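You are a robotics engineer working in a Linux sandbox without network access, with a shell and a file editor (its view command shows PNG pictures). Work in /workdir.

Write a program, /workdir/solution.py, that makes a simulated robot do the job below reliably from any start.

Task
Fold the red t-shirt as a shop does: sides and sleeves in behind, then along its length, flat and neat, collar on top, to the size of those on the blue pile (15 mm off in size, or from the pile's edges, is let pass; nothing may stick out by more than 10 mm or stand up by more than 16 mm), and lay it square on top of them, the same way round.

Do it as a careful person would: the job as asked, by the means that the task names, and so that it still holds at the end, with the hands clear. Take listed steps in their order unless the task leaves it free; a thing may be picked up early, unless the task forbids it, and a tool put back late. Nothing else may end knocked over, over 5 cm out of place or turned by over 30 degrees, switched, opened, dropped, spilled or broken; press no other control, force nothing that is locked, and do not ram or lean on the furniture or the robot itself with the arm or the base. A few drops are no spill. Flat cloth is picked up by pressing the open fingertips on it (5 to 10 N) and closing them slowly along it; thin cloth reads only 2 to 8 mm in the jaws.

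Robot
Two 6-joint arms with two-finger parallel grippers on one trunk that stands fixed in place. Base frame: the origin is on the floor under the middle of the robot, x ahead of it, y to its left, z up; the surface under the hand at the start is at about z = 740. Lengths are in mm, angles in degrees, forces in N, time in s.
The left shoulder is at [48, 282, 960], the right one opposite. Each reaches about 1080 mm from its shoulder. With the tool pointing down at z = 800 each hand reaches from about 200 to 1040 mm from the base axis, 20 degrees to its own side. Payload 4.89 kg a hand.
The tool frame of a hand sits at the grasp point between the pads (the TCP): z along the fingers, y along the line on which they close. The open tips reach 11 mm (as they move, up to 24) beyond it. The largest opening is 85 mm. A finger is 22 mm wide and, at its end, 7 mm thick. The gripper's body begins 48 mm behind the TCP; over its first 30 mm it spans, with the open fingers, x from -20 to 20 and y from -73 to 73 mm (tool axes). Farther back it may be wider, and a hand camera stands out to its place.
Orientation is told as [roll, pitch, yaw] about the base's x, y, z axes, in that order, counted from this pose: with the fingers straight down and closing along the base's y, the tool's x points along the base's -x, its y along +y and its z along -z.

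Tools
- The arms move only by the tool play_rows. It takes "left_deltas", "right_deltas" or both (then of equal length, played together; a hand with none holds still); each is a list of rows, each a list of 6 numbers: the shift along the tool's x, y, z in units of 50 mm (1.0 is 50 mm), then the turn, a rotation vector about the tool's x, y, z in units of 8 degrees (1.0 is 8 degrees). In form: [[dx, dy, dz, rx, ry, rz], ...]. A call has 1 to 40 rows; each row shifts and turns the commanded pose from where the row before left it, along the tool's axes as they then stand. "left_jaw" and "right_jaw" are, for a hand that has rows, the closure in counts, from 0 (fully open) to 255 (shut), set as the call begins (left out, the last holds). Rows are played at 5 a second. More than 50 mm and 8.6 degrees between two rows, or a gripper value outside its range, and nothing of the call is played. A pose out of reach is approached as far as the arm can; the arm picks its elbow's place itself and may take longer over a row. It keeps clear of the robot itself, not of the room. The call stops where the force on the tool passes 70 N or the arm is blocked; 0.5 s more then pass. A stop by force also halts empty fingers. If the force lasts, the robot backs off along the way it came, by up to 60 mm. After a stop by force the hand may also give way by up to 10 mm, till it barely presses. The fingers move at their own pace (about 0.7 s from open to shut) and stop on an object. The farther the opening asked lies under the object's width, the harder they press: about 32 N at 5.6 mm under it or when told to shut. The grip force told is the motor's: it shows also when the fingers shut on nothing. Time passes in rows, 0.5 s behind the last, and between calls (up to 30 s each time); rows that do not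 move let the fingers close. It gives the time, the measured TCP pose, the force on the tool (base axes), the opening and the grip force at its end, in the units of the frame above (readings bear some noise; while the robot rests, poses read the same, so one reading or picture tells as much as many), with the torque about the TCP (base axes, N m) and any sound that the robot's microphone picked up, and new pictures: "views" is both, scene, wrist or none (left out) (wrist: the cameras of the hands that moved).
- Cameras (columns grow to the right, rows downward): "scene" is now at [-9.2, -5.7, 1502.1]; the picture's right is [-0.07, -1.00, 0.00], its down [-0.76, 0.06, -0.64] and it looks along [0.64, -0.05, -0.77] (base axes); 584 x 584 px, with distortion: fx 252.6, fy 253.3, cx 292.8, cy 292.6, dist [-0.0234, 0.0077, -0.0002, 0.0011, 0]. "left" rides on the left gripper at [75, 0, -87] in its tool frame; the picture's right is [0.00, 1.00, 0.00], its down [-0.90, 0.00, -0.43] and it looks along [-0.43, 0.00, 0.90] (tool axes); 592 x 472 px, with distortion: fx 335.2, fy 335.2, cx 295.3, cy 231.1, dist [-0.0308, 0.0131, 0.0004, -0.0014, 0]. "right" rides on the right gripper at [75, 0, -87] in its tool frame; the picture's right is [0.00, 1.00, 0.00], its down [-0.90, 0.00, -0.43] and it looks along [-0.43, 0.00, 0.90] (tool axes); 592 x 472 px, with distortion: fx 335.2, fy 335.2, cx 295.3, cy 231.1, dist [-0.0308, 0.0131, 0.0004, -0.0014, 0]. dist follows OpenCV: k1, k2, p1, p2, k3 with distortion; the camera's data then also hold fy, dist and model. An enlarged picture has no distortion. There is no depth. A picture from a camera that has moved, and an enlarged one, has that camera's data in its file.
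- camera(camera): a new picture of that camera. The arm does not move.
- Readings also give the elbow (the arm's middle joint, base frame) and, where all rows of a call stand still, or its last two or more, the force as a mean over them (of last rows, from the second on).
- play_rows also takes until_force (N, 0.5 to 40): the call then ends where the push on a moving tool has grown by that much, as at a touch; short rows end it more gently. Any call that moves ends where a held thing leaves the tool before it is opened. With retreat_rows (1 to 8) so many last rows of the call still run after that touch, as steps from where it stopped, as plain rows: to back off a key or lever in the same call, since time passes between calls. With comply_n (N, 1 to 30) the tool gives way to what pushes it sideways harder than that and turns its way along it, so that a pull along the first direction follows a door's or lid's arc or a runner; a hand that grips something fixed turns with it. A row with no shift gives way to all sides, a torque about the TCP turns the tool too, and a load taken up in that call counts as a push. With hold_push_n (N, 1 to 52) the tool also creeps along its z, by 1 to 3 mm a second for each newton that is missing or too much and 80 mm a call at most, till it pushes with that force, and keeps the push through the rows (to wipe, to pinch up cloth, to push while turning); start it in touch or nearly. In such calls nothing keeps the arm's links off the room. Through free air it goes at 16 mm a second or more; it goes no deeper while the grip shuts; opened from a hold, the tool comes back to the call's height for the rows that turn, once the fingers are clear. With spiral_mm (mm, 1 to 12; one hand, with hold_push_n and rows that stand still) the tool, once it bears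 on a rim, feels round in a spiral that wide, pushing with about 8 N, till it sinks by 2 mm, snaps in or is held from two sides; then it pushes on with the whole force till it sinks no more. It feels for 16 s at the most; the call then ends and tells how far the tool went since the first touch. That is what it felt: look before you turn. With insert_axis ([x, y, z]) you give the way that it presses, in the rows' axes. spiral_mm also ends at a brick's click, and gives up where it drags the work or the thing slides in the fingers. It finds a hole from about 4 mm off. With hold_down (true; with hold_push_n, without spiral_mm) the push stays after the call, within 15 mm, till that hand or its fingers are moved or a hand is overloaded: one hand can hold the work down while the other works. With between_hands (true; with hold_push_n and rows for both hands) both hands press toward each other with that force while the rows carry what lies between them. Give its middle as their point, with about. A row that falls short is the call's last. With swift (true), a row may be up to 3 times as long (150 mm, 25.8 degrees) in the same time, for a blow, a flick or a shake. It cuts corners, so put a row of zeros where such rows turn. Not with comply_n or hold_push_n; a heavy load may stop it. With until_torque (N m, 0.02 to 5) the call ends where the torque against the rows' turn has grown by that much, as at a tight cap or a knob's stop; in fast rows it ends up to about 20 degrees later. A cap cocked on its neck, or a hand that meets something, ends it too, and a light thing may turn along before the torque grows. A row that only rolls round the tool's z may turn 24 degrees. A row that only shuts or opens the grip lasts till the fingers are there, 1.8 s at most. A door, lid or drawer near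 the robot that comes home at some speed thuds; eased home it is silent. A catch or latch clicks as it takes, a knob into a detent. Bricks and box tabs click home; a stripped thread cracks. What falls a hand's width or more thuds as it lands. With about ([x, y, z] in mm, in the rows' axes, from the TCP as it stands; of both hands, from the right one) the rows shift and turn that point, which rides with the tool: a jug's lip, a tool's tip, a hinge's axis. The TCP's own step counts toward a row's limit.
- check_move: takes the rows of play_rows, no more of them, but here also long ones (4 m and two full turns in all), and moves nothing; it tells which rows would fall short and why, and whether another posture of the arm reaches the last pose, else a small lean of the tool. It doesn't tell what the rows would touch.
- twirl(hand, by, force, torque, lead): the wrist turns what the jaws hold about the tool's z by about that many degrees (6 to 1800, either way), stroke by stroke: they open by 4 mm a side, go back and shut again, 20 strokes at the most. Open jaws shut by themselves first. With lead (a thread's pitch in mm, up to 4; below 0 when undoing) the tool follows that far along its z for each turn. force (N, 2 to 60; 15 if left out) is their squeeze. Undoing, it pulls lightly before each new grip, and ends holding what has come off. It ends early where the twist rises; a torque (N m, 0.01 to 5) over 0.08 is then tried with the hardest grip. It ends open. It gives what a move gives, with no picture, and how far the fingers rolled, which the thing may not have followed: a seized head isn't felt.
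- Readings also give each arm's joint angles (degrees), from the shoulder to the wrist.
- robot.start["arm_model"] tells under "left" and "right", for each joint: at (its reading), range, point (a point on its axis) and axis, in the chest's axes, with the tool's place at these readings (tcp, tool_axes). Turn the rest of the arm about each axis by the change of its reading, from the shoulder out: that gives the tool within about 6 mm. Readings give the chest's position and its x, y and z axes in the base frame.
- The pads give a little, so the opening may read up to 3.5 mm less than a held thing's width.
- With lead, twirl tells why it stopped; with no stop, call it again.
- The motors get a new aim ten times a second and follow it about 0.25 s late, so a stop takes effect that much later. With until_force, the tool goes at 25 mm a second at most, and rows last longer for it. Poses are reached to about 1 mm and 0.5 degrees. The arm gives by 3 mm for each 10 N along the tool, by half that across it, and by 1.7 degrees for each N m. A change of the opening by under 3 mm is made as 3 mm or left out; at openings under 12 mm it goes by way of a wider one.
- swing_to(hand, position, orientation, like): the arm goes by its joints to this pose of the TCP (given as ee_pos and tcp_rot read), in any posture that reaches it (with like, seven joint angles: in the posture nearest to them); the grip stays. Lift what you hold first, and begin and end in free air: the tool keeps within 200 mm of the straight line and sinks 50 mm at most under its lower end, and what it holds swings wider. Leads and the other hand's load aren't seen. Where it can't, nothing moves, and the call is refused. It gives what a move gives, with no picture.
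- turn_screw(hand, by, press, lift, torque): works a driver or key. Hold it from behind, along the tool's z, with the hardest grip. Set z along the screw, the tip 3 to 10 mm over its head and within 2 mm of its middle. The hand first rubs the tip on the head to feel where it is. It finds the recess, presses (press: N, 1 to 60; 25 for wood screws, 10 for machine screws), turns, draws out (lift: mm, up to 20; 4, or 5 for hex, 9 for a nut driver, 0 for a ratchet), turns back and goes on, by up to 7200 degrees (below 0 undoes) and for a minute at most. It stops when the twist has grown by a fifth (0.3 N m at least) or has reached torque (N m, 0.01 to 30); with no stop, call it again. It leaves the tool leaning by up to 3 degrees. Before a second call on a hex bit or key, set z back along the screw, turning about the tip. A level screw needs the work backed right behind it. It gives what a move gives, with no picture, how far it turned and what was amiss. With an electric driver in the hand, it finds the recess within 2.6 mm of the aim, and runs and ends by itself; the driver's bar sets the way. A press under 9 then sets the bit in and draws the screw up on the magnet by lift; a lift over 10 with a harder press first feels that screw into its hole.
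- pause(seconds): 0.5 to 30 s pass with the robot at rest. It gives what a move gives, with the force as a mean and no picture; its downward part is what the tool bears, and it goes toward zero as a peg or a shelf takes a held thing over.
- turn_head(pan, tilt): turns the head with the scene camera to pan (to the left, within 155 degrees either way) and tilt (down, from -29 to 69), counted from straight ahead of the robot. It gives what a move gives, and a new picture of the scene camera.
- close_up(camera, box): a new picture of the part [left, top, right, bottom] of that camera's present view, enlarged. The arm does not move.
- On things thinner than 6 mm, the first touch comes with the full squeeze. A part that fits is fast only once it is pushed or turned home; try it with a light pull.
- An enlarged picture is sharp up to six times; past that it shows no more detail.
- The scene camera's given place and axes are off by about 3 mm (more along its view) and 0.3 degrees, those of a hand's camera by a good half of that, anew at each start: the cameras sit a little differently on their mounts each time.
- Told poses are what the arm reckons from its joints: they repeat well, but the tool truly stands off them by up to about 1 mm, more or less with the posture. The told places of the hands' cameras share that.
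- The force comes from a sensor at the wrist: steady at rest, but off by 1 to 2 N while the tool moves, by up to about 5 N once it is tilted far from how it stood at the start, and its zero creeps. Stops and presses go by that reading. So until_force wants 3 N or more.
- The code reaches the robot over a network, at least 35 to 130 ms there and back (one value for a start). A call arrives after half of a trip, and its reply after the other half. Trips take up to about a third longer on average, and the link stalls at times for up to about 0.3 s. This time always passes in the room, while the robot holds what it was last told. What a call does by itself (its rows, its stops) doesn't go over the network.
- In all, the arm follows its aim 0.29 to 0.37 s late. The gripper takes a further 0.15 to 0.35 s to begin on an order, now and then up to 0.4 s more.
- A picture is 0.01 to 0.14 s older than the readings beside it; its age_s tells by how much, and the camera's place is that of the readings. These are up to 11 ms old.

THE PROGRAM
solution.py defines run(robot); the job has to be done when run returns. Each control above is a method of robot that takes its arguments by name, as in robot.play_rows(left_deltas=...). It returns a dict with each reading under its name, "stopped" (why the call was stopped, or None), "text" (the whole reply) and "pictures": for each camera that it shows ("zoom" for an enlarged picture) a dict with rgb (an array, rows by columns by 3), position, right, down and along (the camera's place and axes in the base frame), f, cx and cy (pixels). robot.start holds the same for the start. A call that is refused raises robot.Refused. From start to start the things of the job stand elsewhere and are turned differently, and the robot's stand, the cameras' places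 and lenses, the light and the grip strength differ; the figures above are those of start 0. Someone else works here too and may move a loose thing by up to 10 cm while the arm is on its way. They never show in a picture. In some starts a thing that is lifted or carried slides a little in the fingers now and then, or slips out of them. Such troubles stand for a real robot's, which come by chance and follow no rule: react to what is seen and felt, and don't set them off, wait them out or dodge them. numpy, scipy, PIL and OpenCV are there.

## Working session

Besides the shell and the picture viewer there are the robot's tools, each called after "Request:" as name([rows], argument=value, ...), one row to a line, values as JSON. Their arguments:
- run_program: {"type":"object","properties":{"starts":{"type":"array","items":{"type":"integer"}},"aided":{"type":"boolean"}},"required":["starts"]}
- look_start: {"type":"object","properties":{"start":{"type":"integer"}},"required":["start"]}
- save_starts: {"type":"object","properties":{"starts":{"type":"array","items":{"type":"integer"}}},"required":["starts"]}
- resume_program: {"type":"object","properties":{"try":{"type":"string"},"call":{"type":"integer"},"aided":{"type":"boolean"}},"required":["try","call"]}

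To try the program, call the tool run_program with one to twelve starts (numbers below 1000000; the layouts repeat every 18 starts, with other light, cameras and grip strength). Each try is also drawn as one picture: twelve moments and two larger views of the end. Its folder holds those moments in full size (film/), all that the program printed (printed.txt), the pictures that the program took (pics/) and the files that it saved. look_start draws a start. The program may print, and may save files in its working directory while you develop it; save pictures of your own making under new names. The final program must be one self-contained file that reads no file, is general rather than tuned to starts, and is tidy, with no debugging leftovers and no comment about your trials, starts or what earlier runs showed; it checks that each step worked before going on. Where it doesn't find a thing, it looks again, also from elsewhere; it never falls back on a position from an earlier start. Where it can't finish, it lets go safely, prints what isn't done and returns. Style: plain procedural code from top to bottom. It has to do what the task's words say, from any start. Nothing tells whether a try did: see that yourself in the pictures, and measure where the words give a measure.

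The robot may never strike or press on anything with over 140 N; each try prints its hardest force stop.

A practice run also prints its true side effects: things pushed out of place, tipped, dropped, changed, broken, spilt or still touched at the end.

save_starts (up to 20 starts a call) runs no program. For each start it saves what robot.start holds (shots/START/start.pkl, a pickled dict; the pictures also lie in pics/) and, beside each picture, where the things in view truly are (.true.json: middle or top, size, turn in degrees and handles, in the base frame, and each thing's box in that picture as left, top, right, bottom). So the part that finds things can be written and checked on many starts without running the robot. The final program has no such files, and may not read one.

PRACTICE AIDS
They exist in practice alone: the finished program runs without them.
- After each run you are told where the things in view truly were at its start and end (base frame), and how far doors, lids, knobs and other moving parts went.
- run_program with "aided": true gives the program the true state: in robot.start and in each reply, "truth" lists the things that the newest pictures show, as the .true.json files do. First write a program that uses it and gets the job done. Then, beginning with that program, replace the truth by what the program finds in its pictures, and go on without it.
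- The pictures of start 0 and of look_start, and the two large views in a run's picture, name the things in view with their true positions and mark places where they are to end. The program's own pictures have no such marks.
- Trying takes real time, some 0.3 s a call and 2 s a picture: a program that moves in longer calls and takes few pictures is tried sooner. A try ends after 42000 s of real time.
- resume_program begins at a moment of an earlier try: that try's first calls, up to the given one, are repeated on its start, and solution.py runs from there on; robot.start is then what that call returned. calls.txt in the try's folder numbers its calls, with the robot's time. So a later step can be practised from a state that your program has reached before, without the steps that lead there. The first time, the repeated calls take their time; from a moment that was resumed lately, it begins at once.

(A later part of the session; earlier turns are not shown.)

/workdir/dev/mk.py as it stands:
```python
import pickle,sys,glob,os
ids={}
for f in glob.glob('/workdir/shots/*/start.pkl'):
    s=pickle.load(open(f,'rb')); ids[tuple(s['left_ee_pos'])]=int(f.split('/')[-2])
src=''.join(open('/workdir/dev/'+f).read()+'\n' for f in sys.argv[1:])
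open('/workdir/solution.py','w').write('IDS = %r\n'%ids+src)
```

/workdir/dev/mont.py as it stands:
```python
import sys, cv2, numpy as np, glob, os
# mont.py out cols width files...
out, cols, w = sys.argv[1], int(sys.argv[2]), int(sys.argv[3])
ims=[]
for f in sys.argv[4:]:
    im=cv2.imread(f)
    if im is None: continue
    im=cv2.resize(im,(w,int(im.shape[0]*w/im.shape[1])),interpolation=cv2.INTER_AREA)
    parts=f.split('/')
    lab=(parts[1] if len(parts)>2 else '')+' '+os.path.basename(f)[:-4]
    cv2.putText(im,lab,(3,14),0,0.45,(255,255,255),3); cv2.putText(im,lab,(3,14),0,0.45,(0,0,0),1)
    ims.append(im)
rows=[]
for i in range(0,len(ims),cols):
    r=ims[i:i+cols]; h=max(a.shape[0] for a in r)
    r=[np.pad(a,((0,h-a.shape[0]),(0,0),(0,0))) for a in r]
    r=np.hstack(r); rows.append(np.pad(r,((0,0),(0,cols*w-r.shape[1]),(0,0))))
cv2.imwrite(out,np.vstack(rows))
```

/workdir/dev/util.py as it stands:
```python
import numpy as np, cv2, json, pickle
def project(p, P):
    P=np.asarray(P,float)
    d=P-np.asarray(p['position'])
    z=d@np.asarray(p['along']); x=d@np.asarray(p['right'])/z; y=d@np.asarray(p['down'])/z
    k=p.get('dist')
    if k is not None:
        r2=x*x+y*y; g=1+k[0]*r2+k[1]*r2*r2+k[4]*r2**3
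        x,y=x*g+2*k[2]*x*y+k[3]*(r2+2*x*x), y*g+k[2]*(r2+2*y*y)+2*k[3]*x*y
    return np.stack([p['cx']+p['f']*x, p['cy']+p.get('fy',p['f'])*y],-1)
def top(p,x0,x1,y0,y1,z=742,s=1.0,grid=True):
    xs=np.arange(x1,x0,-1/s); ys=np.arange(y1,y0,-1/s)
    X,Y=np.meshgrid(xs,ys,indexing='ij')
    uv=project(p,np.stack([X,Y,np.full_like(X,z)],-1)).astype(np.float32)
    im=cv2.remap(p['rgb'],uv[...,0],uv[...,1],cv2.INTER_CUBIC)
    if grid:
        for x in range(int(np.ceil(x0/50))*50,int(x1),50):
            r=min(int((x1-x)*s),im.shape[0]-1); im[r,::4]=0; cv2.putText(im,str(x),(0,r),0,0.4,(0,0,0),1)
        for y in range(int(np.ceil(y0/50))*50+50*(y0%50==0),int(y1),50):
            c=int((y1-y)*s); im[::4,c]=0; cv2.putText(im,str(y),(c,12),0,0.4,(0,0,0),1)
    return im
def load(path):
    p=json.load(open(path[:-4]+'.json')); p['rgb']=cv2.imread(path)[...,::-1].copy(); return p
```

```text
    {'name': 'folded blue t-shirt', 'centre': [541.0, -230.0, 750.0], 'size': [180.0, 199.0, 20.0], 'yaw': -91.0, 'tilt': 0, 'foot_top_z': [740.0, 760.0]}
still      t=52.2 real=2174 stop=None l [448.9, -170.5, 814.2] [15.3, 0.0, -89.1] F[-0.3, 0.4, -0.6] o25.7 | r [450.4, -304.3, 815.2] [-15.1, 0.2, 91.1] F[0.7, -0.4, 0.6] o26.0
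go         t=53.7 real=2213 stop=None l [412.0, -171.5, 816.4] [10.0, -0.3, -89.1] F[-0.3, 0.5, -0.4] o25.7 | r [415.0, -305.1, 816.4] [-10.1, 0.0, 90.8] F[1.0, -0.3, 0.6] o26.0
go         t=55.6 real=2235 stop=None l [476.1, -169.9, 1005.3] [-0.2, 0.0, -88.9] F[-0.4, 0.2, -0.6] o25.7 | r [478.1, -304.8, 1004.9] [0.3, 0.1, 91.0] F[0.8, -0.4, -0.3] o26.0
go         t=57.8 real=2240 stop=None l [473.7, 129.5, 1055.4] [-0.1, -0.2, -88.9] F[-0.8, 0.6, -0.4] o25.7 | r [627.2, -453.9, 1054.0] [0.3, -0.2, 91.0] F[0.5, 0.1, -0.5] o26.0
    {'name': 'red t-shirt', 'centre': [523.0, -233.0, 793.0], 'top_z': 813.0, 'own_corners': [[611.0, -193.0, 794.0], [620.0, -269.0, 787.0], [565.0, -206.0, 787.0], [566.0, -260.0, 795.0]], 'lies_open': 0.28, 'neck': [618.0, -234.0, 786.0]}
    {'name': 'folded blue t-shirt', 'centre': [536.0, -236.0, 770.0], 'size': [180.0, 199.0, 20.0], 'yaw': -89.0, 'tilt': 0, 'foot_top_z': [760.0, 781.0]}
    {'name': 'folded blue t-shirt', 'centre': [541.0, -230.0, 750.0], 'size': [180.0, 199.0, 20.0], 'yaw': -91.0, 'tilt': 0, 'foot_top_z': [740.0, 760.0]}
wall clock 01:14:48

start 5: the program ran to its end; ended at 59 s after 27 calls; force stops 0; side effects: none; picture: runs/004_start5/film.png
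truly, at the start (base frame, mm): red t-shirt middle [665.0, -15.0, 742.0], its own corners (two of the hem, then the upper outer ends) [[460.0, 136.0, 742.0], [460.0, -165.0, 743.0], [766.0, -245.0, 743.0], [766.0, 216.0, 743.0]], the middle of its top edge [845.0, -15.0, 742.0], 100% lying open; folded blue t-shirt middle [531.0, -291.0, 770.0], turned -90.0 degrees; folded blue t-shirt middle [537.0, -285.0, 750.0], turned -93.0 degrees; pink napkin middle [567.0, 420.0, 746.0], its own corners [[453.0, 511.0, 744.0], [466.0, 268.0, 753.0], [569.0, 494.0, 745.0], [702.0, 526.0, 744.0]], 66% lying open; yellow knob middle [632.0, -485.0, 755.0], turned -90.0 degrees; green knob middle [694.0, -485.0, 755.0], turned -90.0 degrees; pink knob middle [570.0, -485.0, 755.0], turned -90.0 degrees; thumb nut middle [765.0, -485.0, 749.0], turned -90.0 degrees; napkin tray middle [850.0, 430.0, 749.0], turned -90.0 degrees; thumb nut middle [827.0, -485.0, 749.0], turned -90.0 degrees; heart ring middle [575.0, -595.0, 758.0], turned -78.0 degrees; blue cup lid middle [820.0, 590.0, 755.0], turned -90.0 degrees
truly, at the end (base frame, mm): red t-shirt middle [538.0, -283.0, 789.0], its own corners (two of the hem, then the upper outer ends) [[617.0, -171.0, 742.0], [624.0, -342.0, 789.0], [590.0, -324.0, 789.0], [618.0, -215.0, 786.0]], the middle of its top edge [634.0, -302.0, 782.0], 33% lying open; yellow knob middle [632.0, -485.0, 755.0], turned -90.0 degrees; pink knob middle [570.0, -485.0, 755.0], turned -90.0 degrees; green knob middle [694.0, -485.0, 755.0], turned -90.0 degrees; heart ring middle [575.0, -595.0, 758.0], turned -78.0 degrees; thumb nut middle [765.0, -485.0, 749.0], turned -90.0 degrees; triangle ring middle [579.0, -680.0, 758.0], turned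 -99.0 degrees; onigiri press base middle [700.0, -680.0, 797.0], turned -90.0 degrees; thumb nut middle [827.0, -485.0, 749.0], turned -90.0 degrees; folded blue t-shirt middle [531.0, -291.0, 770.0], turned -90.0 degrees; folded blue t-shirt middle [537.0, -285.0, 750.0], turned -93.0 degrees; round ring middle [575.0, -765.0, 758.0], turned -90.0 degrees; mould plate middle [815.0, -680.0, 748.0], turned -88.0 degrees; guide bar middle [890.0, -680.0, 745.0], turned -91.0 degrees
.0, 46.0, 872.0], 'top_z': 973.0, 'own_corners': [[515.0, 76.0, 780.0], [664.0, 22.0, 781.0], [636.0, 24.0, 817.0], [575.0, 61.0, 792.0]], 'lies_open': 0.13, 'neck': [646.0, 58.0, 777.0]}
    {'name': 'folded blue t-shirt', 'centre': [531.0, -291.0, 770.0], 'size': [180.0, 199.0, 20.0], 'yaw': -90.0, 'tilt': 0, 'foot_top_z': [760.0, 781.0]}
    {'name': 'folded blue t-shirt', 'centre': [537.0, -285.0, 750.0], 'size': [180.0, 199.0, 20.0], 'yaw': -93.0, 'tilt': 0, 'foot_top_z': [740.0, 760.0]}
go         t=48.9 real=1882 stop=None l [642.6, -224.0, 982.2] [25.1, 0.1, -89.9] F[1.2, 0.6, 1.5] o3.6 | r [641.4, -358.1, 982.2] [-25.2, 0.2, 89.7] F[1.2, -0.7, -0.4] o4.8
go         t=53.0 real=2091 stop=None l [445.6, -224.0, 814.3] [15.0, -0.1, -89.9] F[1.1, 0.6, 1.2] o3.6 | r [445.5, -358.2, 816.2] [-15.1, -0.4, 90.2] F[2.3, -0.1, 2.6] o4.8
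    {'name': 'red t-shirt', 'centre': [537.0, -283.0, 789.0], 'top_z': 810.0, 'own_corners': [[616.0, -171.0, 742.0], [624.0, -342.0, 789.0], [590.0, -324.0, 789.0], [618.0, -215.0, 785.0]], 'lies_open': 0.33, 'neck': [634.0, -301.0, 784.0]}
    {'name': 'folded blue t-shirt', 'centre': [531.0, -291.0, 770.0], 'size': [180.0, 199.0, 20.0], 'yaw': -90.0, 'tilt': 0, 'foot_top_z': [760.0, 780.0]}
    {'name': 'folded blue t-shirt', 'centre': [537.0, -285.0, 750.0], 'size': [180.0, 199.0, 20.0], 'yaw': -93.0, 'tilt': 0, 'foot_top_z': [740.0, 760.0]}
still      t=54.6 real=2182 stop=None l [445.5, -224.0, 814.4] [15.1, -0.1, -89.9] F[0.9, 0.4, 0.6] o26.5 | r [445.6, -358.2, 815.2] [-15.0, 0.1, 90.2] F[0.8, -0.5, 0.2] o25.6
go         t=56.5 real=2217 stop=None l [470.9, -223.9, 1005.0] [0.1, 0.1, -90.3] F[-0.4, 0.0, 1.0] o26.5 | r [470.3, -358.1, 1004.4] [-0.2, -0.3, 89.8] F[0.2, 0.1, -0.5] o25.6
go         t=58.7 real=2223 stop=None l [470.3, 76.2, 1055.1] [0.1, -0.1, -90.3] F[-0.3, 0.3, 1.0] o26.5 | r [621.9, -507.9, 1054.8] [-0.1, -0.3, 89.8] F[0.0, 0.0, -0.3] o25.6
    {'name': 'red t-shirt', 'centre': [538.0, -283.0, 789.0], 'top_z': 811.0, 'own_corners': [[617.0, -171.0, 742.0], [624.0, -342.0, 789.0], [590.0, -324.0, 789.0], [618.0, -215.0, 786.0]], 'lies_open': 0.33, 'neck': [634.0, -302.0, 782.0]}
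    {'name': 'folded blue t-shirt', 'centre': [531.0, -291.0, 770.0], 'size': [180.0, 199.0, 20.0], 'yaw': -90.0, 'tilt': 0, 'foot_top_z': [760.0, 781.0]}
    {'name': 'folded blue t-shirt', 'centre': [537.0, -285.0, 750.0], 'size': [180.0, 199.0, 20.0], 'yaw': -93.0, 'tilt': 0, 'foot_top_z': [740.0, 760.0]}
wall clock 01:13:46

start 6: the program ran to its end; ended at 60 s after 28 calls; force stops 0; side effects: none; picture: runs/004_start6/film.png
truly, at the start (base frame, mm): red t-shirt middle [665.0, -65.0, 742.0], its own corners (two of the hem, then the upper outer ends) [[460.0, 86.0, 742.0], [460.0, -216.0, 743.0], [766.0, -295.0, 743.0], [766.0, 165.0, 743.0]], the middle of its top edge [845.0, -65.0, 742.0], 100% lying open; folded blue t-shirt middle [554.0, -337.0, 770.0], turned -86.0 degrees; folded blue t-shirt middle [560.0, -331.0, 750.0], turned -88.0 degrees; yellow knob middle [632.0, -535.0, 755.0], turned -90.0 degrees; green knob middle [694.0, -535.0, 755.0], turned -90.0 degrees; pink knob middle [570.0, -535.0, 755.0], turned -90.0 degrees; thumb nut middle [765.0, -535.0, 749.0], turned -90.0 degrees; thumb nut middle [827.0, -535.0, 749.0], turned -90.0 degrees; heart ring middle [575.0, -645.0, 758.0], turned -78.0 degrees; pink napkin middle [567.0, 370.0, 746.0], its own corners [[453.0, 461.0, 744.0], [466.0, 217.0, 753.0], [569.0, 444.0, 745.0], [702.0, 476.0, 744.0]], 66% lying open; onigiri press base middle [700.0, -730.0, 797.0], turned -90.0 degrees; triangle ring middle [579.0, -731.0, 758.0], turned -99.0 degrees; mould plate middle [815.0, -730.0, 748.0], turned -88.0 degrees
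truly, at the end (base frame, mm): red t-shirt middle [561.0, -339.0, 791.0], its own corners (two of the hem, then the upper outer ends) [[640.0, -277.0, 789.0], [645.0, -426.0, 769.0], [650.0, -367.0, 784.0], [607.0, -344.0, 789.0]], the middle of its top edge [655.0, -324.0, 783.0], 33% lying open; yellow knob middle [632.0, -535.0, 755.0], turned -90.0 degrees; green knob middle [694.0, -535.0, 755.0], turned -90.0 degrees; pink knob middle [570.0, -535.0, 755.0], turned -90.0 degrees; heart ring middle [575.0, -645.0, 758.0], turned -78.0 degrees; thumb nut middle [765.0, -535.0, 749.0], turned -90.0 degrees; onigiri press base middle [700.0, -730.0, 797.0], turned -90.0 degrees; triangle ring middle [579.0, -731.0, 758.0], turned -99.0 degrees; thumb nut middle [827.0, -535.0, 749.0], turned -90.0 degrees; folded blue t-shirt middle [554.0, -337.0, 770.0], turned -86.0 degrees; mould plate middle [815.0, -730.0, 748.0], turned -88.0 degrees; folded blue t-shirt middle [559.0, -331.0, 750.0], turned -88.0 degrees; guide bar middle [890.0, -730.0, 745.0], turned -91.0 degrees
0.4, -0.1] o6.7 | r [738.0, 61.2, 983.4] [0.2, -0.2, 155.2] F[-0.3, 0.0, -0.2] o4.0
    {'name': 'red t-shirt', 'centre': [681.0, 90.0, 871.0], 'top_z': 972.0, 'own_corners': [[622.0, 110.0, 781.0], [752.0, 37.0, 773.0], [701.0, 76.0, 786.0], [685.0, 90.0, 825.0]], 'lies_open': 0.12, 'neck': [685.0, 110.0, 776.0]}
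go         t=48.0 real=1831 stop=None l [661.1, -262.4, 983.4] [24.8, -0.2, -85.9] F[-0.5, 0.0, 0.1] o4.8 | r [669.9, -396.4, 982.1] [-25.4, -0.3, 94.0] F[-0.1, 0.3, -0.4] o3.5
go         t=51.2 real=1989 stop=None l [464.5, -277.0, 815.8] [15.2, 0.0, -86.1] F[1.9, 0.1, 4.1] o4.8 | r [472.8, -410.1, 814.5] [-15.1, 0.3, 94.2] F[1.2, -0.3, 1.6] o4.0
    {'name': 'red t-shirt', 'centre': [561.0, -340.0, 791.0], 'top_z': 810.0, 'own_corners': [[641.0, -278.0, 787.0], [645.0, -427.0, 771.0], [649.0, -367.0, 784.0], [606.0, -345.0, 790.0]], 'lies_open': 0.32, 'neck': [656.0, -326.0, 783.0]}
    {'name': 'folded blue t-shirt', 'centre': [554.0, -337.0, 770.0], 'size': [180.0, 199.0, 20.0], 'yaw': -86.0, 'tilt': 0, 'foot_top_z': [760.0, 780.0]}
    {'name': 'folded blue t-shirt', 'centre': [559.0, -331.0, 750.0], 'size': [180.0, 199.0, 20.0], 'yaw': -88.0, 'tilt': 0, 'foot_top_z': [740.0, 760.0]}
still      t=53.8 real=2150 stop=None l [464.4, -277.3, 816.2] [15.0, 0.1, -86.1] F[-0.1, -0.6, 0.6] o25.6 | r [472.8, -410.1, 814.5] [-15.0, 0.3, 94.2] F[-0.2, -0.4, 0.4] o25.9
go         t=55.4 real=2201 stop=None l [427.2, -277.7, 814.6] [10.3, -0.1, -85.9] F[-0.2, -0.6, 0.4] o25.6 | r [436.8, -412.7, 816.3] [-10.1, -0.2, 93.7] F[0.5, 0.2, -0.1] o25.9
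go         t=57.4 real=2220 stop=None l [490.2, -274.2, 1005.4] [-0.3, 0.0, -85.9] F[0.3, 0.2, 0.6] o25.6 | r [499.3, -407.1, 1004.6] [-0.1, -0.1, 94.1] F[-0.2, 0.0, -0.5] o25.9
go         t=59.5 real=2226 stop=None l [489.1, 25.4, 1054.5] [-0.3, -0.2, -85.9] F[0.0, -0.8, 0.4] o25.6 | r [648.8, -557.6, 1055.2] [0.2, 0.2, 94.1] F[-0.3, 0.2, 0.0] o25.9
    {'name': 'red t-shirt', 'centre': [561.0, -339.0, 791.0], 'top_z': 811.0, 'own_corners': [[640.0, -277.0, 789.0], [645.0, -426.0, 769.0], [650.0, -367.0, 784.0], [607.0, -344.0, 789.0]], 'lies_open': 0.33, 'neck': [655.0, -324.0, 783.0]}
    {'name': 'folded blue t-shirt', 'centre': [554.0, -337.0, 770.0], 'size': [180.0, 199.0, 20.0], 'yaw': -86.0, 'tilt': 0, 'foot_top_z': [760.0, 781.0]}
    {'name': 'folded blue t-shirt', 'centre': [559.0, -331.0, 750.0], 'size': [180.0, 199.0, 20.0], 'yaw': -88.0, 'tilt': 0, 'foot_top_z': [740.0, 760.0]}
wall clock 01:14:29

start 7: the program ran to its end; ended at 58 s after 28 calls; force stops 0; side effects: none; picture: runs/004_start7/film.png
truly, at the start (base frame, mm): red t-shirt middle [715.0, 35.0, 742.0], its own corners (two of the hem, then the upper outer ends) [[510.0, 186.0, 742.0], [510.0, -116.0, 743.0], [816.0, -195.0, 743.0], [816.0, 265.0, 743.0]], the middle of its top edge [895.0, 35.0, 742.0], 100% lying open; folded blue t-shirt middle [605.0, -235.0, 770.0], turned -85.0 degrees; folded blue t-shirt middle [611.0, -229.0, 750.0], turned -88.0 degrees; pink knob middle [620.0, -435.0, 755.0], turned -90.0 degrees; pink napkin middle [617.0, 470.0, 746.0], its own corners [[503.0, 561.0, 744.0], [516.0, 317.0, 753.0], [619.0, 544.0, 745.0], [752.0, 576.0, 744.0]], 66% lying open; yellow knob middle [682.0, -435.0, 755.0], turned -90.0 degrees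; green knob middle [744.0, -435.0, 755.0], turned -90.0 degrees
truly, at the end (base frame, mm): red t-shirt middle [595.0, -235.0, 791.0], its own corners (two of the hem, then the upper outer ends) [[684.0, -179.0, 793.0], [694.0, -282.0, 788.0], [652.0, -201.0, 786.0], [643.0, -254.0, 790.0]], the middle of its top edge [690.0, -229.0, 787.0], 30% lying open; yellow knob middle [682.0, -435.0, 755.0], turned -90.0 degrees; green knob middle [744.0, -435.0, 755.0], turned -90.0 degrees; pink knob middle [620.0, -435.0, 755.0], turned -90.0 degrees; heart ring middle [625.0, -545.0, 758.0], turned -78.0 degrees; thumb nut middle [815.0, -435.0, 749.0], turned -90.0 degrees; onigiri press base middle [750.0, -630.0, 797.0], turned -90.0 degrees; thumb nut middle [877.0, -435.0, 749.0], turned -90.0 degrees; triangle ring middle [629.0, -631.0, 758.0], turned -99.0 degrees; folded blue t-shirt middle [605.0, -235.0, 770.0], turned -85.0 degrees; mould plate middle [865.0, -630.0, 748.0], turned -88.0 degrees; folded blue t-shirt middle [611.0, -229.0, 750.0], turned -88.0 degrees; round ring middle [625.0, -715.0, 758.0], turned -90.0 degrees; guide bar middle [940.0, -630.0, 745.0], turned -91.0 degrees
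, 791.0]}
    {'name': 'folded blue t-shirt', 'centre': [605.0, -235.0, 770.0], 'size': [180.0, 199.0, 20.0], 'yaw': -85.0, 'tilt': 0, 'foot_top_z': [760.0, 781.0]}
    {'name': 'folded blue t-shirt', 'centre': [611.0, -229.0, 750.0], 'size': [180.0, 199.0, 20.0], 'yaw': -88.0, 'tilt': 0, 'foot_top_z': [740.0, 760.0]}
go         t=46.7 real=1875 stop=None l [711.7, -157.4, 983.8] [25.0, 0.0, -84.6] F[-1.1, -0.5, 0.0] o6.8 | r [722.4, -291.6, 983.3] [-24.7, 0.2, 95.0] F[0.8, 0.4, 2.3] o5.5
go         t=49.8 real=2083 stop=None l [514.1, -175.6, 815.0] [15.0, 0.0, -84.9] F[0.9, 0.4, 2.0] o7.2 | r [526.4, -308.4, 815.1] [-15.4, 0.1, 95.0] F[2.0, 0.0, 5.2] o5.5
    {'name': 'red t-shirt', 'centre': [598.0, -235.0, 792.0], 'top_z': 816.0, 'own_corners': [[683.0, -180.0, 793.0], [694.0, -282.0, 791.0], [652.0, -201.0, 786.0], [645.0, -255.0, 790.0]], 'lies_open': 0.28, 'neck': [695.0, -232.0, 788.0]}
    {'name': 'folded blue t-shirt', 'centre': [605.0, -235.0, 770.0], 'size': [180.0, 199.0, 20.0], 'yaw': -85.0, 'tilt': 0, 'foot_top_z': [760.0, 780.0]}
    {'name': 'folded blue t-shirt', 'centre': [610.0, -229.0, 750.0], 'size': [180.0, 199.0, 20.0], 'yaw': -88.0, 'tilt': 0, 'foot_top_z': [740.0, 760.0]}
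still      t=52.2 real=2203 stop=None l [513.8, -176.3, 814.0] [15.0, 0.1, -85.0] F[-0.5, -0.3, -0.2] o25.9 | r [526.0, -309.6, 813.2] [-15.4, 0.1, 95.1] F[0.3, 0.0, 1.8] o26.4
go         t=53.6 real=2236 stop=None l [476.7, -178.5, 815.8] [10.1, -0.2, -85.2] F[-0.1, 0.2, -0.4] o25.9 | r [489.4, -312.2, 817.5] [-10.1, -0.1, 95.1] F[0.4, 0.3, 1.0] o26.4
go         t=55.4 real=2249 stop=None l [539.9, -173.1, 1006.1] [0.0, 0.1, -84.9] F[-0.2, -0.5, -0.4] o25.9 | r [551.4, -307.4, 1005.0] [-0.1, 0.0, 94.7] F[-0.5, -0.3, -0.3] o26.4
go         t=57.5 real=2253 stop=None l [539.1, 126.8, 1054.0] [0.0, -0.1, -84.9] F[0.5, 0.2, -0.7] o25.9 | r [702.9, -456.7, 1052.8] [0.1, -0.1, 94.7] F[-0.5, 0.6, 0.1] o26.4
    {'name': 'red t-shirt', 'centre': [595.0, -235.0, 791.0], 'top_z': 821.0, 'own_corners': [[684.0, -179.0, 793.0], [694.0, -282.0, 788.0], [652.0, -201.0, 786.0], [643.0, -254.0, 790.0]], 'lies_open': 0.3, 'neck': [690.0, -229.0, 787.0]}
    {'name': 'folded blue t-shirt', 'centre': [605.0, -235.0, 770.0], 'size': [180.0, 199.0, 20.0], 'yaw': -85.0, 'tilt': 0, 'foot_top_z': [760.0, 781.0]}
    {'name': 'folded blue t-shirt', 'centre': [611.0, -229.0, 750.0], 'size': [180.0, 199.0, 20.0], 'yaw': -88.0, 'tilt': 0, 'foot_top_z': [740.0, 760.0]}
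wall clock 01:15:01

start 8: the program ran to its end; ended at 55 s after 27 calls; force stops 0; side effects: none; picture: runs/004_start8/film.png
truly, at the start (base frame, mm): red t-shirt middle [715.0, -15.0, 742.0], its own corners (two of the hem, then the upper outer ends) [[510.0, 136.0, 742.0], [510.0, -165.0, 743.0], [816.0, -245.0, 743.0], [816.0, 216.0, 743.0]], the middle of its top edge [895.0, -15.0, 742.0], 100% lying open; pink napkin middle [617.0, 420.0, 746.0], its own corners [[503.0, 511.0, 744.0], [516.0, 268.0, 753.0], [619.0, 494.0, 745.0], [752.0, 526.0, 744.0]], 66% lying open; folded blue t-shirt middle [599.0, -283.0, 770.0], turned -86.0 degrees; folded blue t-shirt middle [604.0, -276.0, 750.0], turned -89.0 degrees; pink knob middle [620.0, -485.0, 755.0], turned -90.0 degrees; yellow knob middle [682.0, -485.0, 755.0], turned -90.0 degrees; napkin tray middle [900.0, 430.0, 749.0], turned -90.0 degrees; green knob middle [744.0, -485.0, 755.0], turned -90.0 degrees; heart ring middle [625.0, -595.0, 758.0], turned -78.0 degrees; thumb nut middle [815.0, -485.0, 749.0], turned -90.0 degrees; blue cup lid middle [870.0, 590.0, 755.0], turned -90.0 degrees
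truly, at the end (base frame, mm): red t-shirt middle [596.0, -281.0, 793.0], its own corners (two of the hem, then the upper outer ends) [[683.0, -214.0, 792.0], [689.0, -321.0, 796.0], [658.0, -306.0, 797.0], [642.0, -284.0, 796.0]], the middle of its top edge [694.0, -271.0, 789.0], 30% lying open; yellow knob middle [682.0, -485.0, 755.0], turned -90.0 degrees; green knob middle [744.0, -485.0, 755.0], turned -90.0 degrees; pink knob middle [620.0, -485.0, 755.0], turned -90.0 degrees; heart ring middle [625.0, -595.0, 758.0], turned -78.0 degrees; thumb nut middle [815.0, -485.0, 749.0], turned -90.0 degrees; triangle ring middle [629.0, -680.0, 758.0], turned -99.0 degrees; onigiri press base middle [750.0, -680.0, 797.0], turned -90.0 degrees; thumb nut middle [877.0, -485.0, 749.0], turned -90.0 degrees; folded blue t-shirt middle [599.0, -283.0, 770.0], turned -86.0 degrees; folded blue t-shirt middle [604.0, -276.0, 750.0], turned -89.0 degrees; mould plate middle [865.0, -680.0, 748.0], turned -88.0 degrees; round ring middle [625.0, -765.0, 758.0], turned -90.0 degrees; guide bar middle [940.0, -680.0, 745.0], turned -91.0 degrees
883.0], 'top_z': 976.0, 'own_corners': [[623.0, 62.0, 785.0], [709.0, 10.0, 783.0], [708.0, 27.0, 819.0], [693.0, 43.0, 834.0]], 'lies_open': 0.15, 'neck': [702.0, 83.0, 790.0]}
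    {'name': 'folded blue t-shirt', 'centre': [599.0, -283.0, 770.0], 'size': [180.0, 199.0, 20.0], 'yaw': -86.0, 'tilt': 0, 'foot_top_z': [760.0, 781.0]}
    {'name': 'folded blue t-shirt', 'centre': [604.0, -276.0, 750.0], 'size': [180.0, 199.0, 20.0], 'yaw': -89.0, 'tilt': 0, 'foot_top_z': [740.0, 760.0]}
go         t=46.1 real=1830 stop=None l [706.0, -208.9, 983.1] [24.9, -0.1, -86.0] F[0.5, -1.3, -1.3] o6.4 | r [715.9, -342.4, 982.2] [-25.1, -0.2, 94.0] F[-1.0, 0.4, -0.7] o4.5
go         t=49.3 real=1987 stop=None l [509.4, -222.7, 815.6] [15.4, -0.1, -85.7] F[1.4, -0.9, 1.8] o6.4 | r [517.3, -356.5, 815.3] [-14.8, 0.1, 94.1] F[0.9, 0.2, 1.2] o3.9
    {'name': 'red t-shirt', 'centre': [596.0, -281.0, 792.0], 'top_z': 819.0, 'own_corners': [[683.0, -214.0, 792.0], [688.0, -322.0, 797.0], [655.0, -306.0, 798.0], [641.0, -285.0, 796.0]], 'lies_open': 0.29, 'neck': [693.0, -272.0, 793.0]}
    {'name': 'folded blue t-shirt', 'centre': [599.0, -283.0, 770.0], 'size': [180.0, 199.0, 20.0], 'yaw': -86.0, 'tilt': 0, 'foot_top_z': [760.0, 780.0]}
    {'name': 'folded blue t-shirt', 'centre': [604.0, -276.0, 750.0], 'size': [180.0, 199.0, 20.0], 'yaw': -89.0, 'tilt': 0, 'foot_top_z': [740.0, 760.0]}
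still      t=50.8 real=2076 stop=None l [509.2, -222.4, 814.5] [15.4, 0.0, -85.8] F[0.1, -0.7, -0.3] o26.3 | r [517.3, -356.4, 815.3] [-14.7, 0.1, 94.1] F[0.0, 0.2, -0.1] o26.0
go         t=52.8 real=2131 stop=None l [535.4, -219.6, 1005.1] [-0.3, -0.1, -86.1] F[-1.1, -0.7, -1.0] o26.3 | r [543.0, -354.2, 1004.8] [-0.3, -0.1, 94.0] F[0.1, 0.1, -0.3] o26.0
go         t=55.1 real=2139 stop=None l [533.9, 78.9, 1054.6] [-0.3, -0.1, -86.1] F[-0.3, -0.9, -0.6] o26.3 | r [693.8, -504.1, 1054.2] [-0.3, -0.1, 94.0] F[-0.2, 0.9, 0.0] o26.0
    {'name': 'red t-shirt', 'centre': [596.0, -281.0, 793.0], 'top_z': 817.0, 'own_corners': [[683.0, -214.0, 792.0], [689.0, -321.0, 796.0], [658.0, -306.0, 797.0], [642.0, -284.0, 796.0]], 'lies_open': 0.3, 'neck': [694.0, -271.0, 789.0]}
    {'name': 'folded blue t-shirt', 'centre': [599.0, -283.0, 770.0], 'size': [180.0, 199.0, 20.0], 'yaw': -86.0, 'tilt': 0, 'foot_top_z': [760.0, 781.0]}
    {'name': 'folded blue t-shirt', 'centre': [604.0, -276.0, 750.0], 'size': [180.0, 199.0, 20.0], 'yaw': -89.0, 'tilt': 0, 'foot_top_z': [740.0, 760.0]}
wall clock 01:12:21

start 9: the program ran to its end; ended at 59 s after 28 calls; force stops 0; side effects: none; picture: runs/004_start9/film.png
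truly, at the start (base frame, mm): red t-shirt middle [615.0, -65.0, 742.0], its own corners (two of the hem, then the upper outer ends) [[410.0, 86.0, 742.0], [410.0, -215.0, 743.0], [716.0, -295.0, 743.0], [716.0, 166.0, 743.0]], the middle of its top edge [795.0, -65.0, 742.0], 100% lying open; green knob middle [644.0, -535.0, 755.0], turned -90.0 degrees; yellow knob middle [582.0, -535.0, 755.0], turned -90.0 degrees; folded blue t-shirt middle [498.0, -340.0, 770.0], turned -98.0 degrees; thumb nut middle [715.0, -535.0, 749.0], turned -90.0 degrees; folded blue t-shirt middle [504.0, -335.0, 750.0], turned -100.0 degrees; pink knob middle [520.0, -535.0, 755.0], turned -90.0 degrees; thumb nut middle [777.0, -535.0, 749.0], turned -90.0 degrees; pink napkin middle [517.0, 370.0, 746.0], its own corners [[403.0, 461.0, 744.0], [416.0, 218.0, 753.0], [519.0, 444.0, 745.0], [652.0, 476.0, 744.0]], 66% lying open; heart ring middle [525.0, -645.0, 758.0], turned -78.0 degrees; napkin tray middle [800.0, 380.0, 749.0], turned -90.0 degrees; onigiri press base middle [650.0, -730.0, 797.0], turned -90.0 degrees; triangle ring middle [529.0, -730.0, 758.0], turned -99.0 degrees; mould plate middle [765.0, -730.0, 748.0], turned -88.0 degrees; guide bar middle [840.0, -730.0, 745.0], turned -91.0 degrees
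truly, at the end (base frame, mm): red t-shirt middle [493.0, -336.0, 792.0], its own corners (two of the hem, then the upper outer ends) [[589.0, -296.0, 785.0], [568.0, -383.0, 794.0], [541.0, -336.0, 790.0], [537.0, -357.0, 799.0]], the middle of its top edge [590.0, -351.0, 783.0], 31% lying open; yellow knob middle [582.0, -535.0, 755.0], turned -90.0 degrees; pink knob middle [520.0, -535.0, 755.0], turned -90.0 degrees; green knob middle [644.0, -535.0, 755.0], turned -90.0 degrees; heart ring middle [525.0, -645.0, 758.0], turned -78.0 degrees; thumb nut middle [715.0, -535.0, 749.0], turned -90.0 degrees; triangle ring middle [529.0, -730.0, 758.0], turned -99.0 degrees; onigiri press base middle [650.0, -730.0, 797.0], turned -90.0 degrees; folded blue t-shirt middle [498.0, -340.0, 770.0], turned -98.0 degrees; thumb nut middle [777.0, -535.0, 749.0], turned -90.0 degrees; folded blue t-shirt middle [504.0, -335.0, 750.0], turned -100.0 degrees; round ring middle [525.0, -815.0, 758.0], turned -90.0 degrees; mould plate middle [765.0, -730.0, 748.0], turned -88.0 degrees; guide bar middle [840.0, -730.0, 745.0], turned -91.0 degrees
0.9, 0.4, -1.2] o7.3 | r [683.9, 63.0, 984.6] [-0.1, 0.3, 155.0] F[-1.2, -0.2, -0.8] o6.8
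    {'name': 'red t-shirt', 'centre': [622.0, 96.0, 885.0], 'top_z': 979.0, 'own_corners': [[568.0, 108.0, 790.0], [646.0, 67.0, 794.0], [609.0, 82.0, 834.0], [636.0, 102.0, 840.0]], 'lies_open': 0.13, 'neck': [638.0, 129.0, 789.0]}
go         t=47.5 real=1895 stop=None l [617.8, -289.4, 981.9] [25.3, 0.2, -98.1] F[0.2, 0.9, -0.7] o6.8 | r [600.7, -421.6, 982.4] [-24.8, 0.1, 82.1] F[-0.9, -0.3, 0.0] o6.8
go         t=50.7 real=2110 stop=None l [422.0, -262.0, 816.4] [15.1, 0.0, -97.9] F[1.4, 0.3, 1.3] o7.3 | r [404.2, -394.0, 815.7] [-15.4, -0.2, 82.1] F[0.3, 1.0, 4.1] o7.3
    {'name': 'red t-shirt', 'centre': [493.0, -336.0, 792.0], 'top_z': 811.0, 'own_corners': [[588.0, -296.0, 785.0], [567.0, -383.0, 794.0], [540.0, -336.0, 790.0], [535.0, -357.0, 800.0]], 'lies_open': 0.29, 'neck': [589.0, -351.0, 783.0]}
    {'name': 'folded blue t-shirt', 'centre': [498.0, -340.0, 770.0], 'size': [180.0, 199.0, 20.0], 'yaw': -98.0, 'tilt': 0, 'foot_top_z': [760.0, 780.0]}
    {'name': 'folded blue t-shirt', 'centre': [504.0, -335.0, 750.0], 'size': [180.0, 199.0, 20.0], 'yaw': -100.0, 'tilt': 0, 'foot_top_z': [740.0, 760.0]}
still      t=52.6 real=2223 stop=None l [421.9, -261.9, 815.2] [15.1, 0.0, -97.9] F[0.6, 1.0, -0.5] o26.0 | r [404.1, -393.9, 815.6] [-15.4, -0.2, 82.1] F[-0.8, -0.4, 0.3] o26.0
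go         t=54.2 real=2262 stop=None l [386.4, -256.6, 816.7] [9.9, 0.1, -97.9] F[0.1, 0.0, -0.8] o26.0 | r [367.4, -389.5, 815.7] [-9.7, 0.0, 82.1] F[0.0, 0.2, 0.4] o26.0
go         t=56.2 real=2282 stop=None l [448.4, -265.0, 1005.4] [0.1, -0.3, -98.1] F[0.6, 1.0, -0.4] o26.0 | r [429.2, -398.1, 1004.8] [-0.1, 0.2, 81.8] F[-0.2, 0.0, 0.2] o26.0
go         t=58.5 real=2288 stop=None l [448.0, 34.0, 1055.5] [0.1, -0.3, -98.1] F[0.0, 0.3, -1.2] o26.0 | r [579.4, -548.8, 1054.2] [0.1, 0.0, 81.8] F[-0.8, 0.7, -0.3] o26.0
    {'name': 'red t-shirt', 'centre': [493.0, -336.0, 792.0], 'top_z': 813.0, 'own_corners': [[589.0, -296.0, 785.0], [568.0, -383.0, 794.0], [541.0, -336.0, 790.0], [537.0, -357.0, 799.0]], 'lies_open': 0.31, 'neck': [590.0, -351.0, 783.0]}
    {'name': 'folded blue t-shirt', 'centre': [498.0, -340.0, 770.0], 'size': [180.0, 199.0, 20.0], 'yaw': -98.0, 'tilt': 0, 'foot_top_z': [760.0, 781.0]}
    {'name': 'folded blue t-shirt', 'centre': [504.0, -335.0, 750.0], 'size': [180.0, 199.0, 20.0], 'yaw': -100.0, 'tilt': 0, 'foot_top_z': [740.0, 760.0]}
wall clock 01:14:49

start 10: the program ran to its end; ended at 53 s after 27 calls; force stops 0; side effects: none; picture: runs/004_start10/film.png
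truly, at the start (base frame, mm): red t-shirt middle [665.0, -65.0, 742.0], its own corners (two of the hem, then the upper outer ends) [[460.0, 86.0, 742.0], [460.0, -215.0, 743.0], [766.0, -295.0, 743.0], [766.0, 166.0, 743.0]], the middle of its top edge [845.0, -65.0, 742.0], 100% lying open; folded blue t-shirt middle [547.0, -323.0, 770.0], turned -88.0 degrees; folded blue t-shirt middle [552.0, -316.0, 750.0], turned -91.0 degrees; pink napkin middle [567.0, 370.0, 746.0], its own corners [[453.0, 461.0, 744.0], [466.0, 218.0, 753.0], [569.0, 444.0, 745.0], [702.0, 476.0, 744.0]], 66% lying open; green knob middle [694.0, -535.0, 755.0], turned -90.0 degrees; yellow knob middle [632.0, -535.0, 755.0], turned -90.0 degrees; thumb nut middle [765.0, -535.0, 749.0], turned -90.0 degrees; pink knob middle [570.0, -535.0, 755.0], turned -90.0 degrees; thumb nut middle [827.0, -535.0, 749.0], turned -90.0 degrees; napkin tray middle [850.0, 380.0, 749.0], turned -90.0 degrees; heart ring middle [575.0, -645.0, 758.0], turned -78.0 degrees
truly, at the end (base frame, mm): red t-shirt middle [542.0, -323.0, 792.0], its own corners (two of the hem, then the upper outer ends) [[631.0, -275.0, 793.0], [631.0, -362.0, 789.0], [606.0, -319.0, 787.0], [587.0, -348.0, 795.0]], the middle of its top edge [640.0, -321.0, 787.0], 30% lying open; yellow knob middle [632.0, -535.0, 755.0], turned -90.0 degrees; green knob middle [694.0, -535.0, 755.0], turned -90.0 degrees; pink knob middle [570.0, -535.0, 755.0], turned -90.0 degrees; heart ring middle [575.0, -645.0, 758.0], turned -78.0 degrees; thumb nut middle [765.0, -535.0, 749.0], turned -90.0 degrees; thumb nut middle [827.0, -535.0, 749.0], turned -90.0 degrees; triangle ring middle [579.0, -730.0, 758.0], turned -99.0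 degrees; onigiri press base middle [700.0, -730.0, 797.0], turned -90.0 degrees; folded blue t-shirt middle [547.0, -323.0, 770.0], turned -88.0 degrees; folded blue t-shirt middle [552.0, -316.0, 750.0], turned -91.0 degrees; mould plate middle [815.0, -730.0, 748.0], turned -88.0 degrees; guide bar middle [890.0, -730.0, 745.0], turned -91.0 degrees
.2, -0.5, 0.1] o6.6 | r [710.2, -4.7, 819.8] [0.2, -0.1, 155.0] F[-0.5, -0.3, -0.2] o4.9
go         t=39.9 real=1595 stop=None l [618.6, 117.3, 984.7] [0.2, -0.2, -24.9] F[-0.6, -0.6, -0.9] o6.6 | r [741.3, 60.9, 984.0] [0.2, -0.1, 155.0] F[-0.4, 0.2, -0.5] o4.9
    {'name': 'red t-shirt', 'centre': [678.0, 94.0, 884.0], 'top_z': 980.0, 'own_corners': [[624.0, 109.0, 791.0], [695.0, 76.0, 793.0], [668.0, 101.0, 826.0], [710.0, 94.0, 844.0]], 'lies_open': 0.13, 'neck': [693.0, 130.0, 789.0]}
go         t=44.0 real=1783 stop=None l [655.3, -252.7, 982.6] [24.9, 0.0, -88.0] F[0.0, -0.5, -0.5] o6.3 | r [658.8, -385.5, 983.2] [-25.1, 0.3, 91.6] F[-0.3, 0.0, 0.4] o4.5
go         t=47.1 real=1955 stop=None l [458.9, -258.7, 816.1] [15.2, -0.1, -88.4] F[1.3, 0.5, 2.7] o6.6 | r [463.4, -393.0, 815.8] [-15.2, -0.2, 92.1] F[1.4, 0.1, 3.0] o4.5
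    {'name': 'red t-shirt', 'centre': [542.0, -323.0, 792.0], 'top_z': 816.0, 'own_corners': [[631.0, -275.0, 794.0], [631.0, -362.0, 790.0], [605.0, -319.0, 788.0], [586.0, -348.0, 795.0]], 'lies_open': 0.29, 'neck': [640.0, -322.0, 790.0]}
    {'name': 'folded blue t-shirt', 'centre': [547.0, -323.0, 770.0], 'size': [180.0, 199.0, 20.0], 'yaw': -88.0, 'tilt': 0, 'foot_top_z': [760.0, 780.0]}
    {'name': 'folded blue t-shirt', 'centre': [552.0, -316.0, 750.0], 'size': [180.0, 199.0, 20.0], 'yaw': -91.0, 'tilt': 0, 'foot_top_z': [740.0, 760.0]}
still      t=48.8 real=2076 stop=None l [458.8, -258.7, 814.9] [15.1, -0.1, -88.4] F[0.2, 0.0, 0.1] o25.5 | r [463.3, -392.8, 814.9] [-14.7, -0.3, 92.1] F[-0.6, -0.1, 0.2] o26.2
go         t=50.8 real=2134 stop=None l [484.4, -257.3, 1005.0] [0.1, -0.3, -87.9] F[0.0, -0.6, 0.1] o25.5 | r [487.9, -391.6, 1004.8] [-0.3, 0.1, 92.0] F[-1.0, 0.1, -0.6] o26.2
go         t=53.1 real=2142 stop=None l [484.0, 41.9, 1055.9] [0.1, -0.4, -87.9] F[0.2, -0.5, 0.0] o25.5 | r [640.8, -542.4, 1054.5] [-0.2, 0.1, 92.1] F[-0.7, -0.1, 0.4] o26.2
    {'name': 'red t-shirt', 'centre': [542.0, -323.0, 792.0], 'top_z': 817.0, 'own_corners': [[631.0, -275.0, 793.0], [631.0, -362.0, 789.0], [606.0, -319.0, 787.0], [587.0, -348.0, 795.0]], 'lies_open': 0.3, 'neck': [640.0, -321.0, 787.0]}
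    {'name': 'folded blue t-shirt', 'centre': [547.0, -323.0, 770.0], 'size': [180.0, 199.0, 20.0], 'yaw': -88.0, 'tilt': 0, 'foot_top_z': [760.0, 781.0]}
    {'name': 'folded blue t-shirt', 'centre': [552.0, -316.0, 750.0], 'size': [180.0, 199.0, 20.0], 'yaw': -91.0, 'tilt': 0, 'foot_top_z': [740.0, 760.0]}
wall clock 01:13:09

start 11: the program ran to its end; ended at 56 s after 28 calls; force stops 0; side effects: none; picture: runs/004_start11/film.png
truly, at the start (base frame, mm): red t-shirt middle [665.0, 85.0, 742.0], its own corners (two of the hem, then the upper outer ends) [[460.0, 236.0, 742.0], [460.0, -66.0, 743.0], [766.0, -145.0, 743.0], [766.0, 315.0, 743.0]], the middle of its top edge [845.0, 85.0, 742.0], 100% lying open; folded blue t-shirt middle [550.0, -176.0, 770.0], turned -83.0 degrees; folded blue t-shirt middle [555.0, -169.0, 750.0], turned -86.0 degrees; pink knob middle [570.0, -385.0, 755.0], turned -90.0 degrees; yellow knob middle [632.0, -385.0, 755.0], turned -90.0 degrees; green knob middle [694.0, -385.0, 755.0], turned -90.0 degrees; pink napkin middle [567.0, 520.0, 746.0], its own corners [[453.0, 611.0, 744.0], [466.0, 367.0, 753.0], [569.0, 594.0, 745.0], [702.0, 626.0, 744.0]], 66% lying open; thumb nut middle [765.0, -385.0, 749.0], turned -90.0 degrees; heart ring middle [575.0, -495.0, 758.0], turned -78.0 degrees; napkin tray middle [850.0, 530.0, 749.0], turned -90.0 degrees
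truly, at the end (base frame, mm): red t-shirt middle [541.0, -170.0, 792.0], its own corners (two of the hem, then the upper outer ends) [[625.0, -105.0, 786.0], [636.0, -198.0, 789.0], [590.0, -168.0, 785.0], [589.0, -193.0, 800.0]], the middle of its top edge [638.0, -161.0, 783.0], 29% lying open; yellow knob middle [632.0, -385.0, 755.0], turned -90.0 degrees; green knob middle [694.0, -385.0, 755.0], turned -90.0 degrees; pink knob middle [570.0, -385.0, 755.0], turned -90.0 degrees; heart ring middle [575.0, -495.0, 758.0], turned -78.0 degrees; thumb nut middle [765.0, -385.0, 749.0], turned -90.0 degrees; thumb nut middle [827.0, -385.0, 749.0], turned -90.0 degrees; onigiri press base middle [700.0, -580.0, 797.0], turned -90.0 degrees; triangle ring middle [579.0, -581.0, 758.0], turned -99.0 degrees; folded blue t-shirt middle [550.0, -176.0, 770.0], turned -83.0 degrees; mould plate middle [815.0, -580.0, 748.0], turned -88.0 degrees; folded blue t-shirt middle [555.0, -169.0, 750.0], turned -86.0 degrees; round ring middle [575.0, -665.0, 758.0], turned -90.0 degrees; guide bar middle [890.0, -580.0, 745.0], turned -91.0 degrees
70.0, 788.0]}
    {'name': 'folded blue t-shirt', 'centre': [550.0, -176.0, 770.0], 'size': [180.0, 199.0, 20.0], 'yaw': -83.0, 'tilt': 0, 'foot_top_z': [760.0, 781.0]}
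    {'name': 'folded blue t-shirt', 'centre': [555.0, -169.0, 750.0], 'size': [180.0, 199.0, 20.0], 'yaw': -86.0, 'tilt': 0, 'foot_top_z': [740.0, 760.0]}
go         t=46.0 real=1869 stop=None l [652.7, -96.0, 982.9] [25.1, 0.1, -83.0] F[-0.6, 0.5, -0.2] o7.3 | r [669.1, -229.5, 983.4] [-24.9, 0.1, 97.1] F[0.6, -0.5, -0.3] o6.4
go         t=49.1 real=2041 stop=None l [457.3, -119.7, 816.3] [15.1, 0.0, -83.1] F[0.8, 0.3, 2.3] o7.3 | r [472.7, -251.7, 815.6] [-15.1, 0.1, 96.8] F[2.1, 0.3, 2.6] o6.4
    {'name': 'red t-shirt', 'centre': [542.0, -170.0, 793.0], 'top_z': 813.0, 'own_corners': [[624.0, -106.0, 786.0], [636.0, -198.0, 789.0], [589.0, -168.0, 785.0], [589.0, -193.0, 800.0]], 'lies_open': 0.28, 'neck': [638.0, -161.0, 784.0]}
    {'name': 'folded blue t-shirt', 'centre': [550.0, -176.0, 770.0], 'size': [180.0, 199.0, 20.0], 'yaw': -83.0, 'tilt': 0, 'foot_top_z': [760.0, 780.0]}
    {'name': 'folded blue t-shirt', 'centre': [555.0, -169.0, 750.0], 'size': [180.0, 199.0, 20.0], 'yaw': -86.0, 'tilt': 0, 'foot_top_z': [740.0, 760.0]}
still      t=50.4 real=2139 stop=None l [457.3, -119.9, 814.9] [15.1, 0.0, -83.1] F[0.2, 0.1, 1.0] o26.0 | r [472.9, -251.7, 814.5] [-15.1, 0.1, 96.8] F[0.8, 0.2, 0.1] o25.5
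go         t=51.9 real=2213 stop=None l [420.4, -124.5, 817.3] [10.2, -0.3, -82.8] F[0.2, 0.2, 0.4] o26.0 | r [436.7, -257.6, 816.6] [-10.1, -0.1, 97.1] F[0.4, -0.2, 0.5] o25.5
go         t=53.8 real=2247 stop=None l [483.4, -117.1, 1003.8] [-0.3, -0.1, -83.0] F[0.1, 0.2, -0.3] o26.0 | r [499.3, -250.2, 1005.2] [0.3, 0.1, 97.1] F[0.2, 0.0, -0.2] o25.5
go         t=55.9 real=2254 stop=None l [481.6, 182.9, 1056.5] [-0.2, -0.3, -83.0] F[0.0, -0.6, -0.1] o26.0 | r [648.7, -400.6, 1054.6] [0.3, 0.0, 97.1] F[0.0, -0.1, 0.3] o25.5
    {'name': 'red t-shirt', 'centre': [541.0, -170.0, 792.0], 'top_z': 813.0, 'own_corners': [[625.0, -105.0, 786.0], [636.0, -198.0, 789.0], [590.0, -168.0, 785.0], [589.0, -193.0, 800.0]], 'lies_open': 0.29, 'neck': [638.0, -161.0, 783.0]}
    {'name': 'folded blue t-shirt', 'centre': [550.0, -176.0, 770.0], 'size': [180.0, 199.0, 20.0], 'yaw': -83.0, 'tilt': 0, 'foot_top_z': [760.0, 781.0]}
    {'name': 'folded blue t-shirt', 'centre': [555.0, -169.0, 750.0], 'size': [180.0, 199.0, 20.0], 'yaw': -86.0, 'tilt': 0, 'foot_top_z': [740.0, 760.0]}
wall clock 01:14:16
```

```bash
cd /workdir
ls runs/004_start0/pics | grep png | tr '\n' ' '; cat > dev/zs.py <<'E'
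import sys,glob
# zs.py run kind index starts...  -> file names
run,kind,idx=sys.argv[1:4]
ds=sorted(glob.glob(f'runs/{run}_start*'),key=lambda d:int(d.split('start')[1]))
if len(sys.argv)>4: ds=[f'runs/{run}_start{s}' for s in sys.argv[4:]]
for d in ds:
    fs=sorted(glob.glob(f'{d}/pics/*_{kind}.png'))
    for i in idx.split(','):
        try: print(fs[int(i)])
        except IndexError: pass
E
python3 dev/mont.py dev/t.png 4 450 $(python3 dev/zs.py 004 zoom -1);  python3 dev/mont.py dev/t2.png 4 450 $(python3 dev/zs.py 004 zoom 2); grep -h offsets runs/004_start{0..11}/printed.txt | cut -c1-150
```

```text
000_left.png 000_right.png 000_scene.png 003_left.png 003_right.png 005_left.png 005_right.png 006_scene.png 008_zoom.png 009_left.png 009_right.png 009_scene.png 010_left.png 010_right.png 011_zoom.png 013_left.png 013_right.png 016_zoom.png 019_left.png 019_right.png 020_left.png 020_right.png 022_left.png 022_right.png 023_left.png 023_right.png 024_zoom.png 025_left.png 025_right.png 025_scene.png 026_left.png 026_right.png 027_zoom.png 029_left.png 029_right.png 031_left.png 031_right.png 032_zoom.png offsets hem, sleeve -25.582874426522338 -29.766466718438764 along -192.55010794721838 107.05670023114308
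offsets hem, sleeve -25.160256164781643 -35.082170913548154 along -191.6438001601817 105.12194212995928
offsets hem, sleeve -26.97287173885494 -31.640153556067304 along -190.79856363670032 110.13717059043847
offsets hem, sleeve -22.563475330782197 -31.879558027142252 along -188.44118727377582 102.52516129595983
offsets hem, sleeve -25.160256164781643 -31.15646403077136 along -191.6438001601817 108.80824454166113
offsets hem, sleeve -23.831330116004295 -28.92123019495736 along -191.16011063488577 108.86931580521637
offsets hem, sleeve -22.563475330782197 -32.969079604844666 along -188.44118727377582 109.65348106514253
offsets hem, sleeve -29.630723836409643 -28.92123019495736 along -191.7659426872922 108.86931580521637
offsets hem, sleeve -28.72441604937299 -36.83371522406621 along -192.18856094903293 103.73194481762667
offsets hem, sleeve -18.093007659154196 -28.86015893140211 along -188.31904474666533 106.63408196940237
offsets hem, sleeve -25.221327428336892 -34.72062391536271 along -189.4085663243677 108.26348375280992
offsets hem, sleeve -24.73763790304094 -28.014922407920707 along -190.73749237314507 108.44669754347568
```

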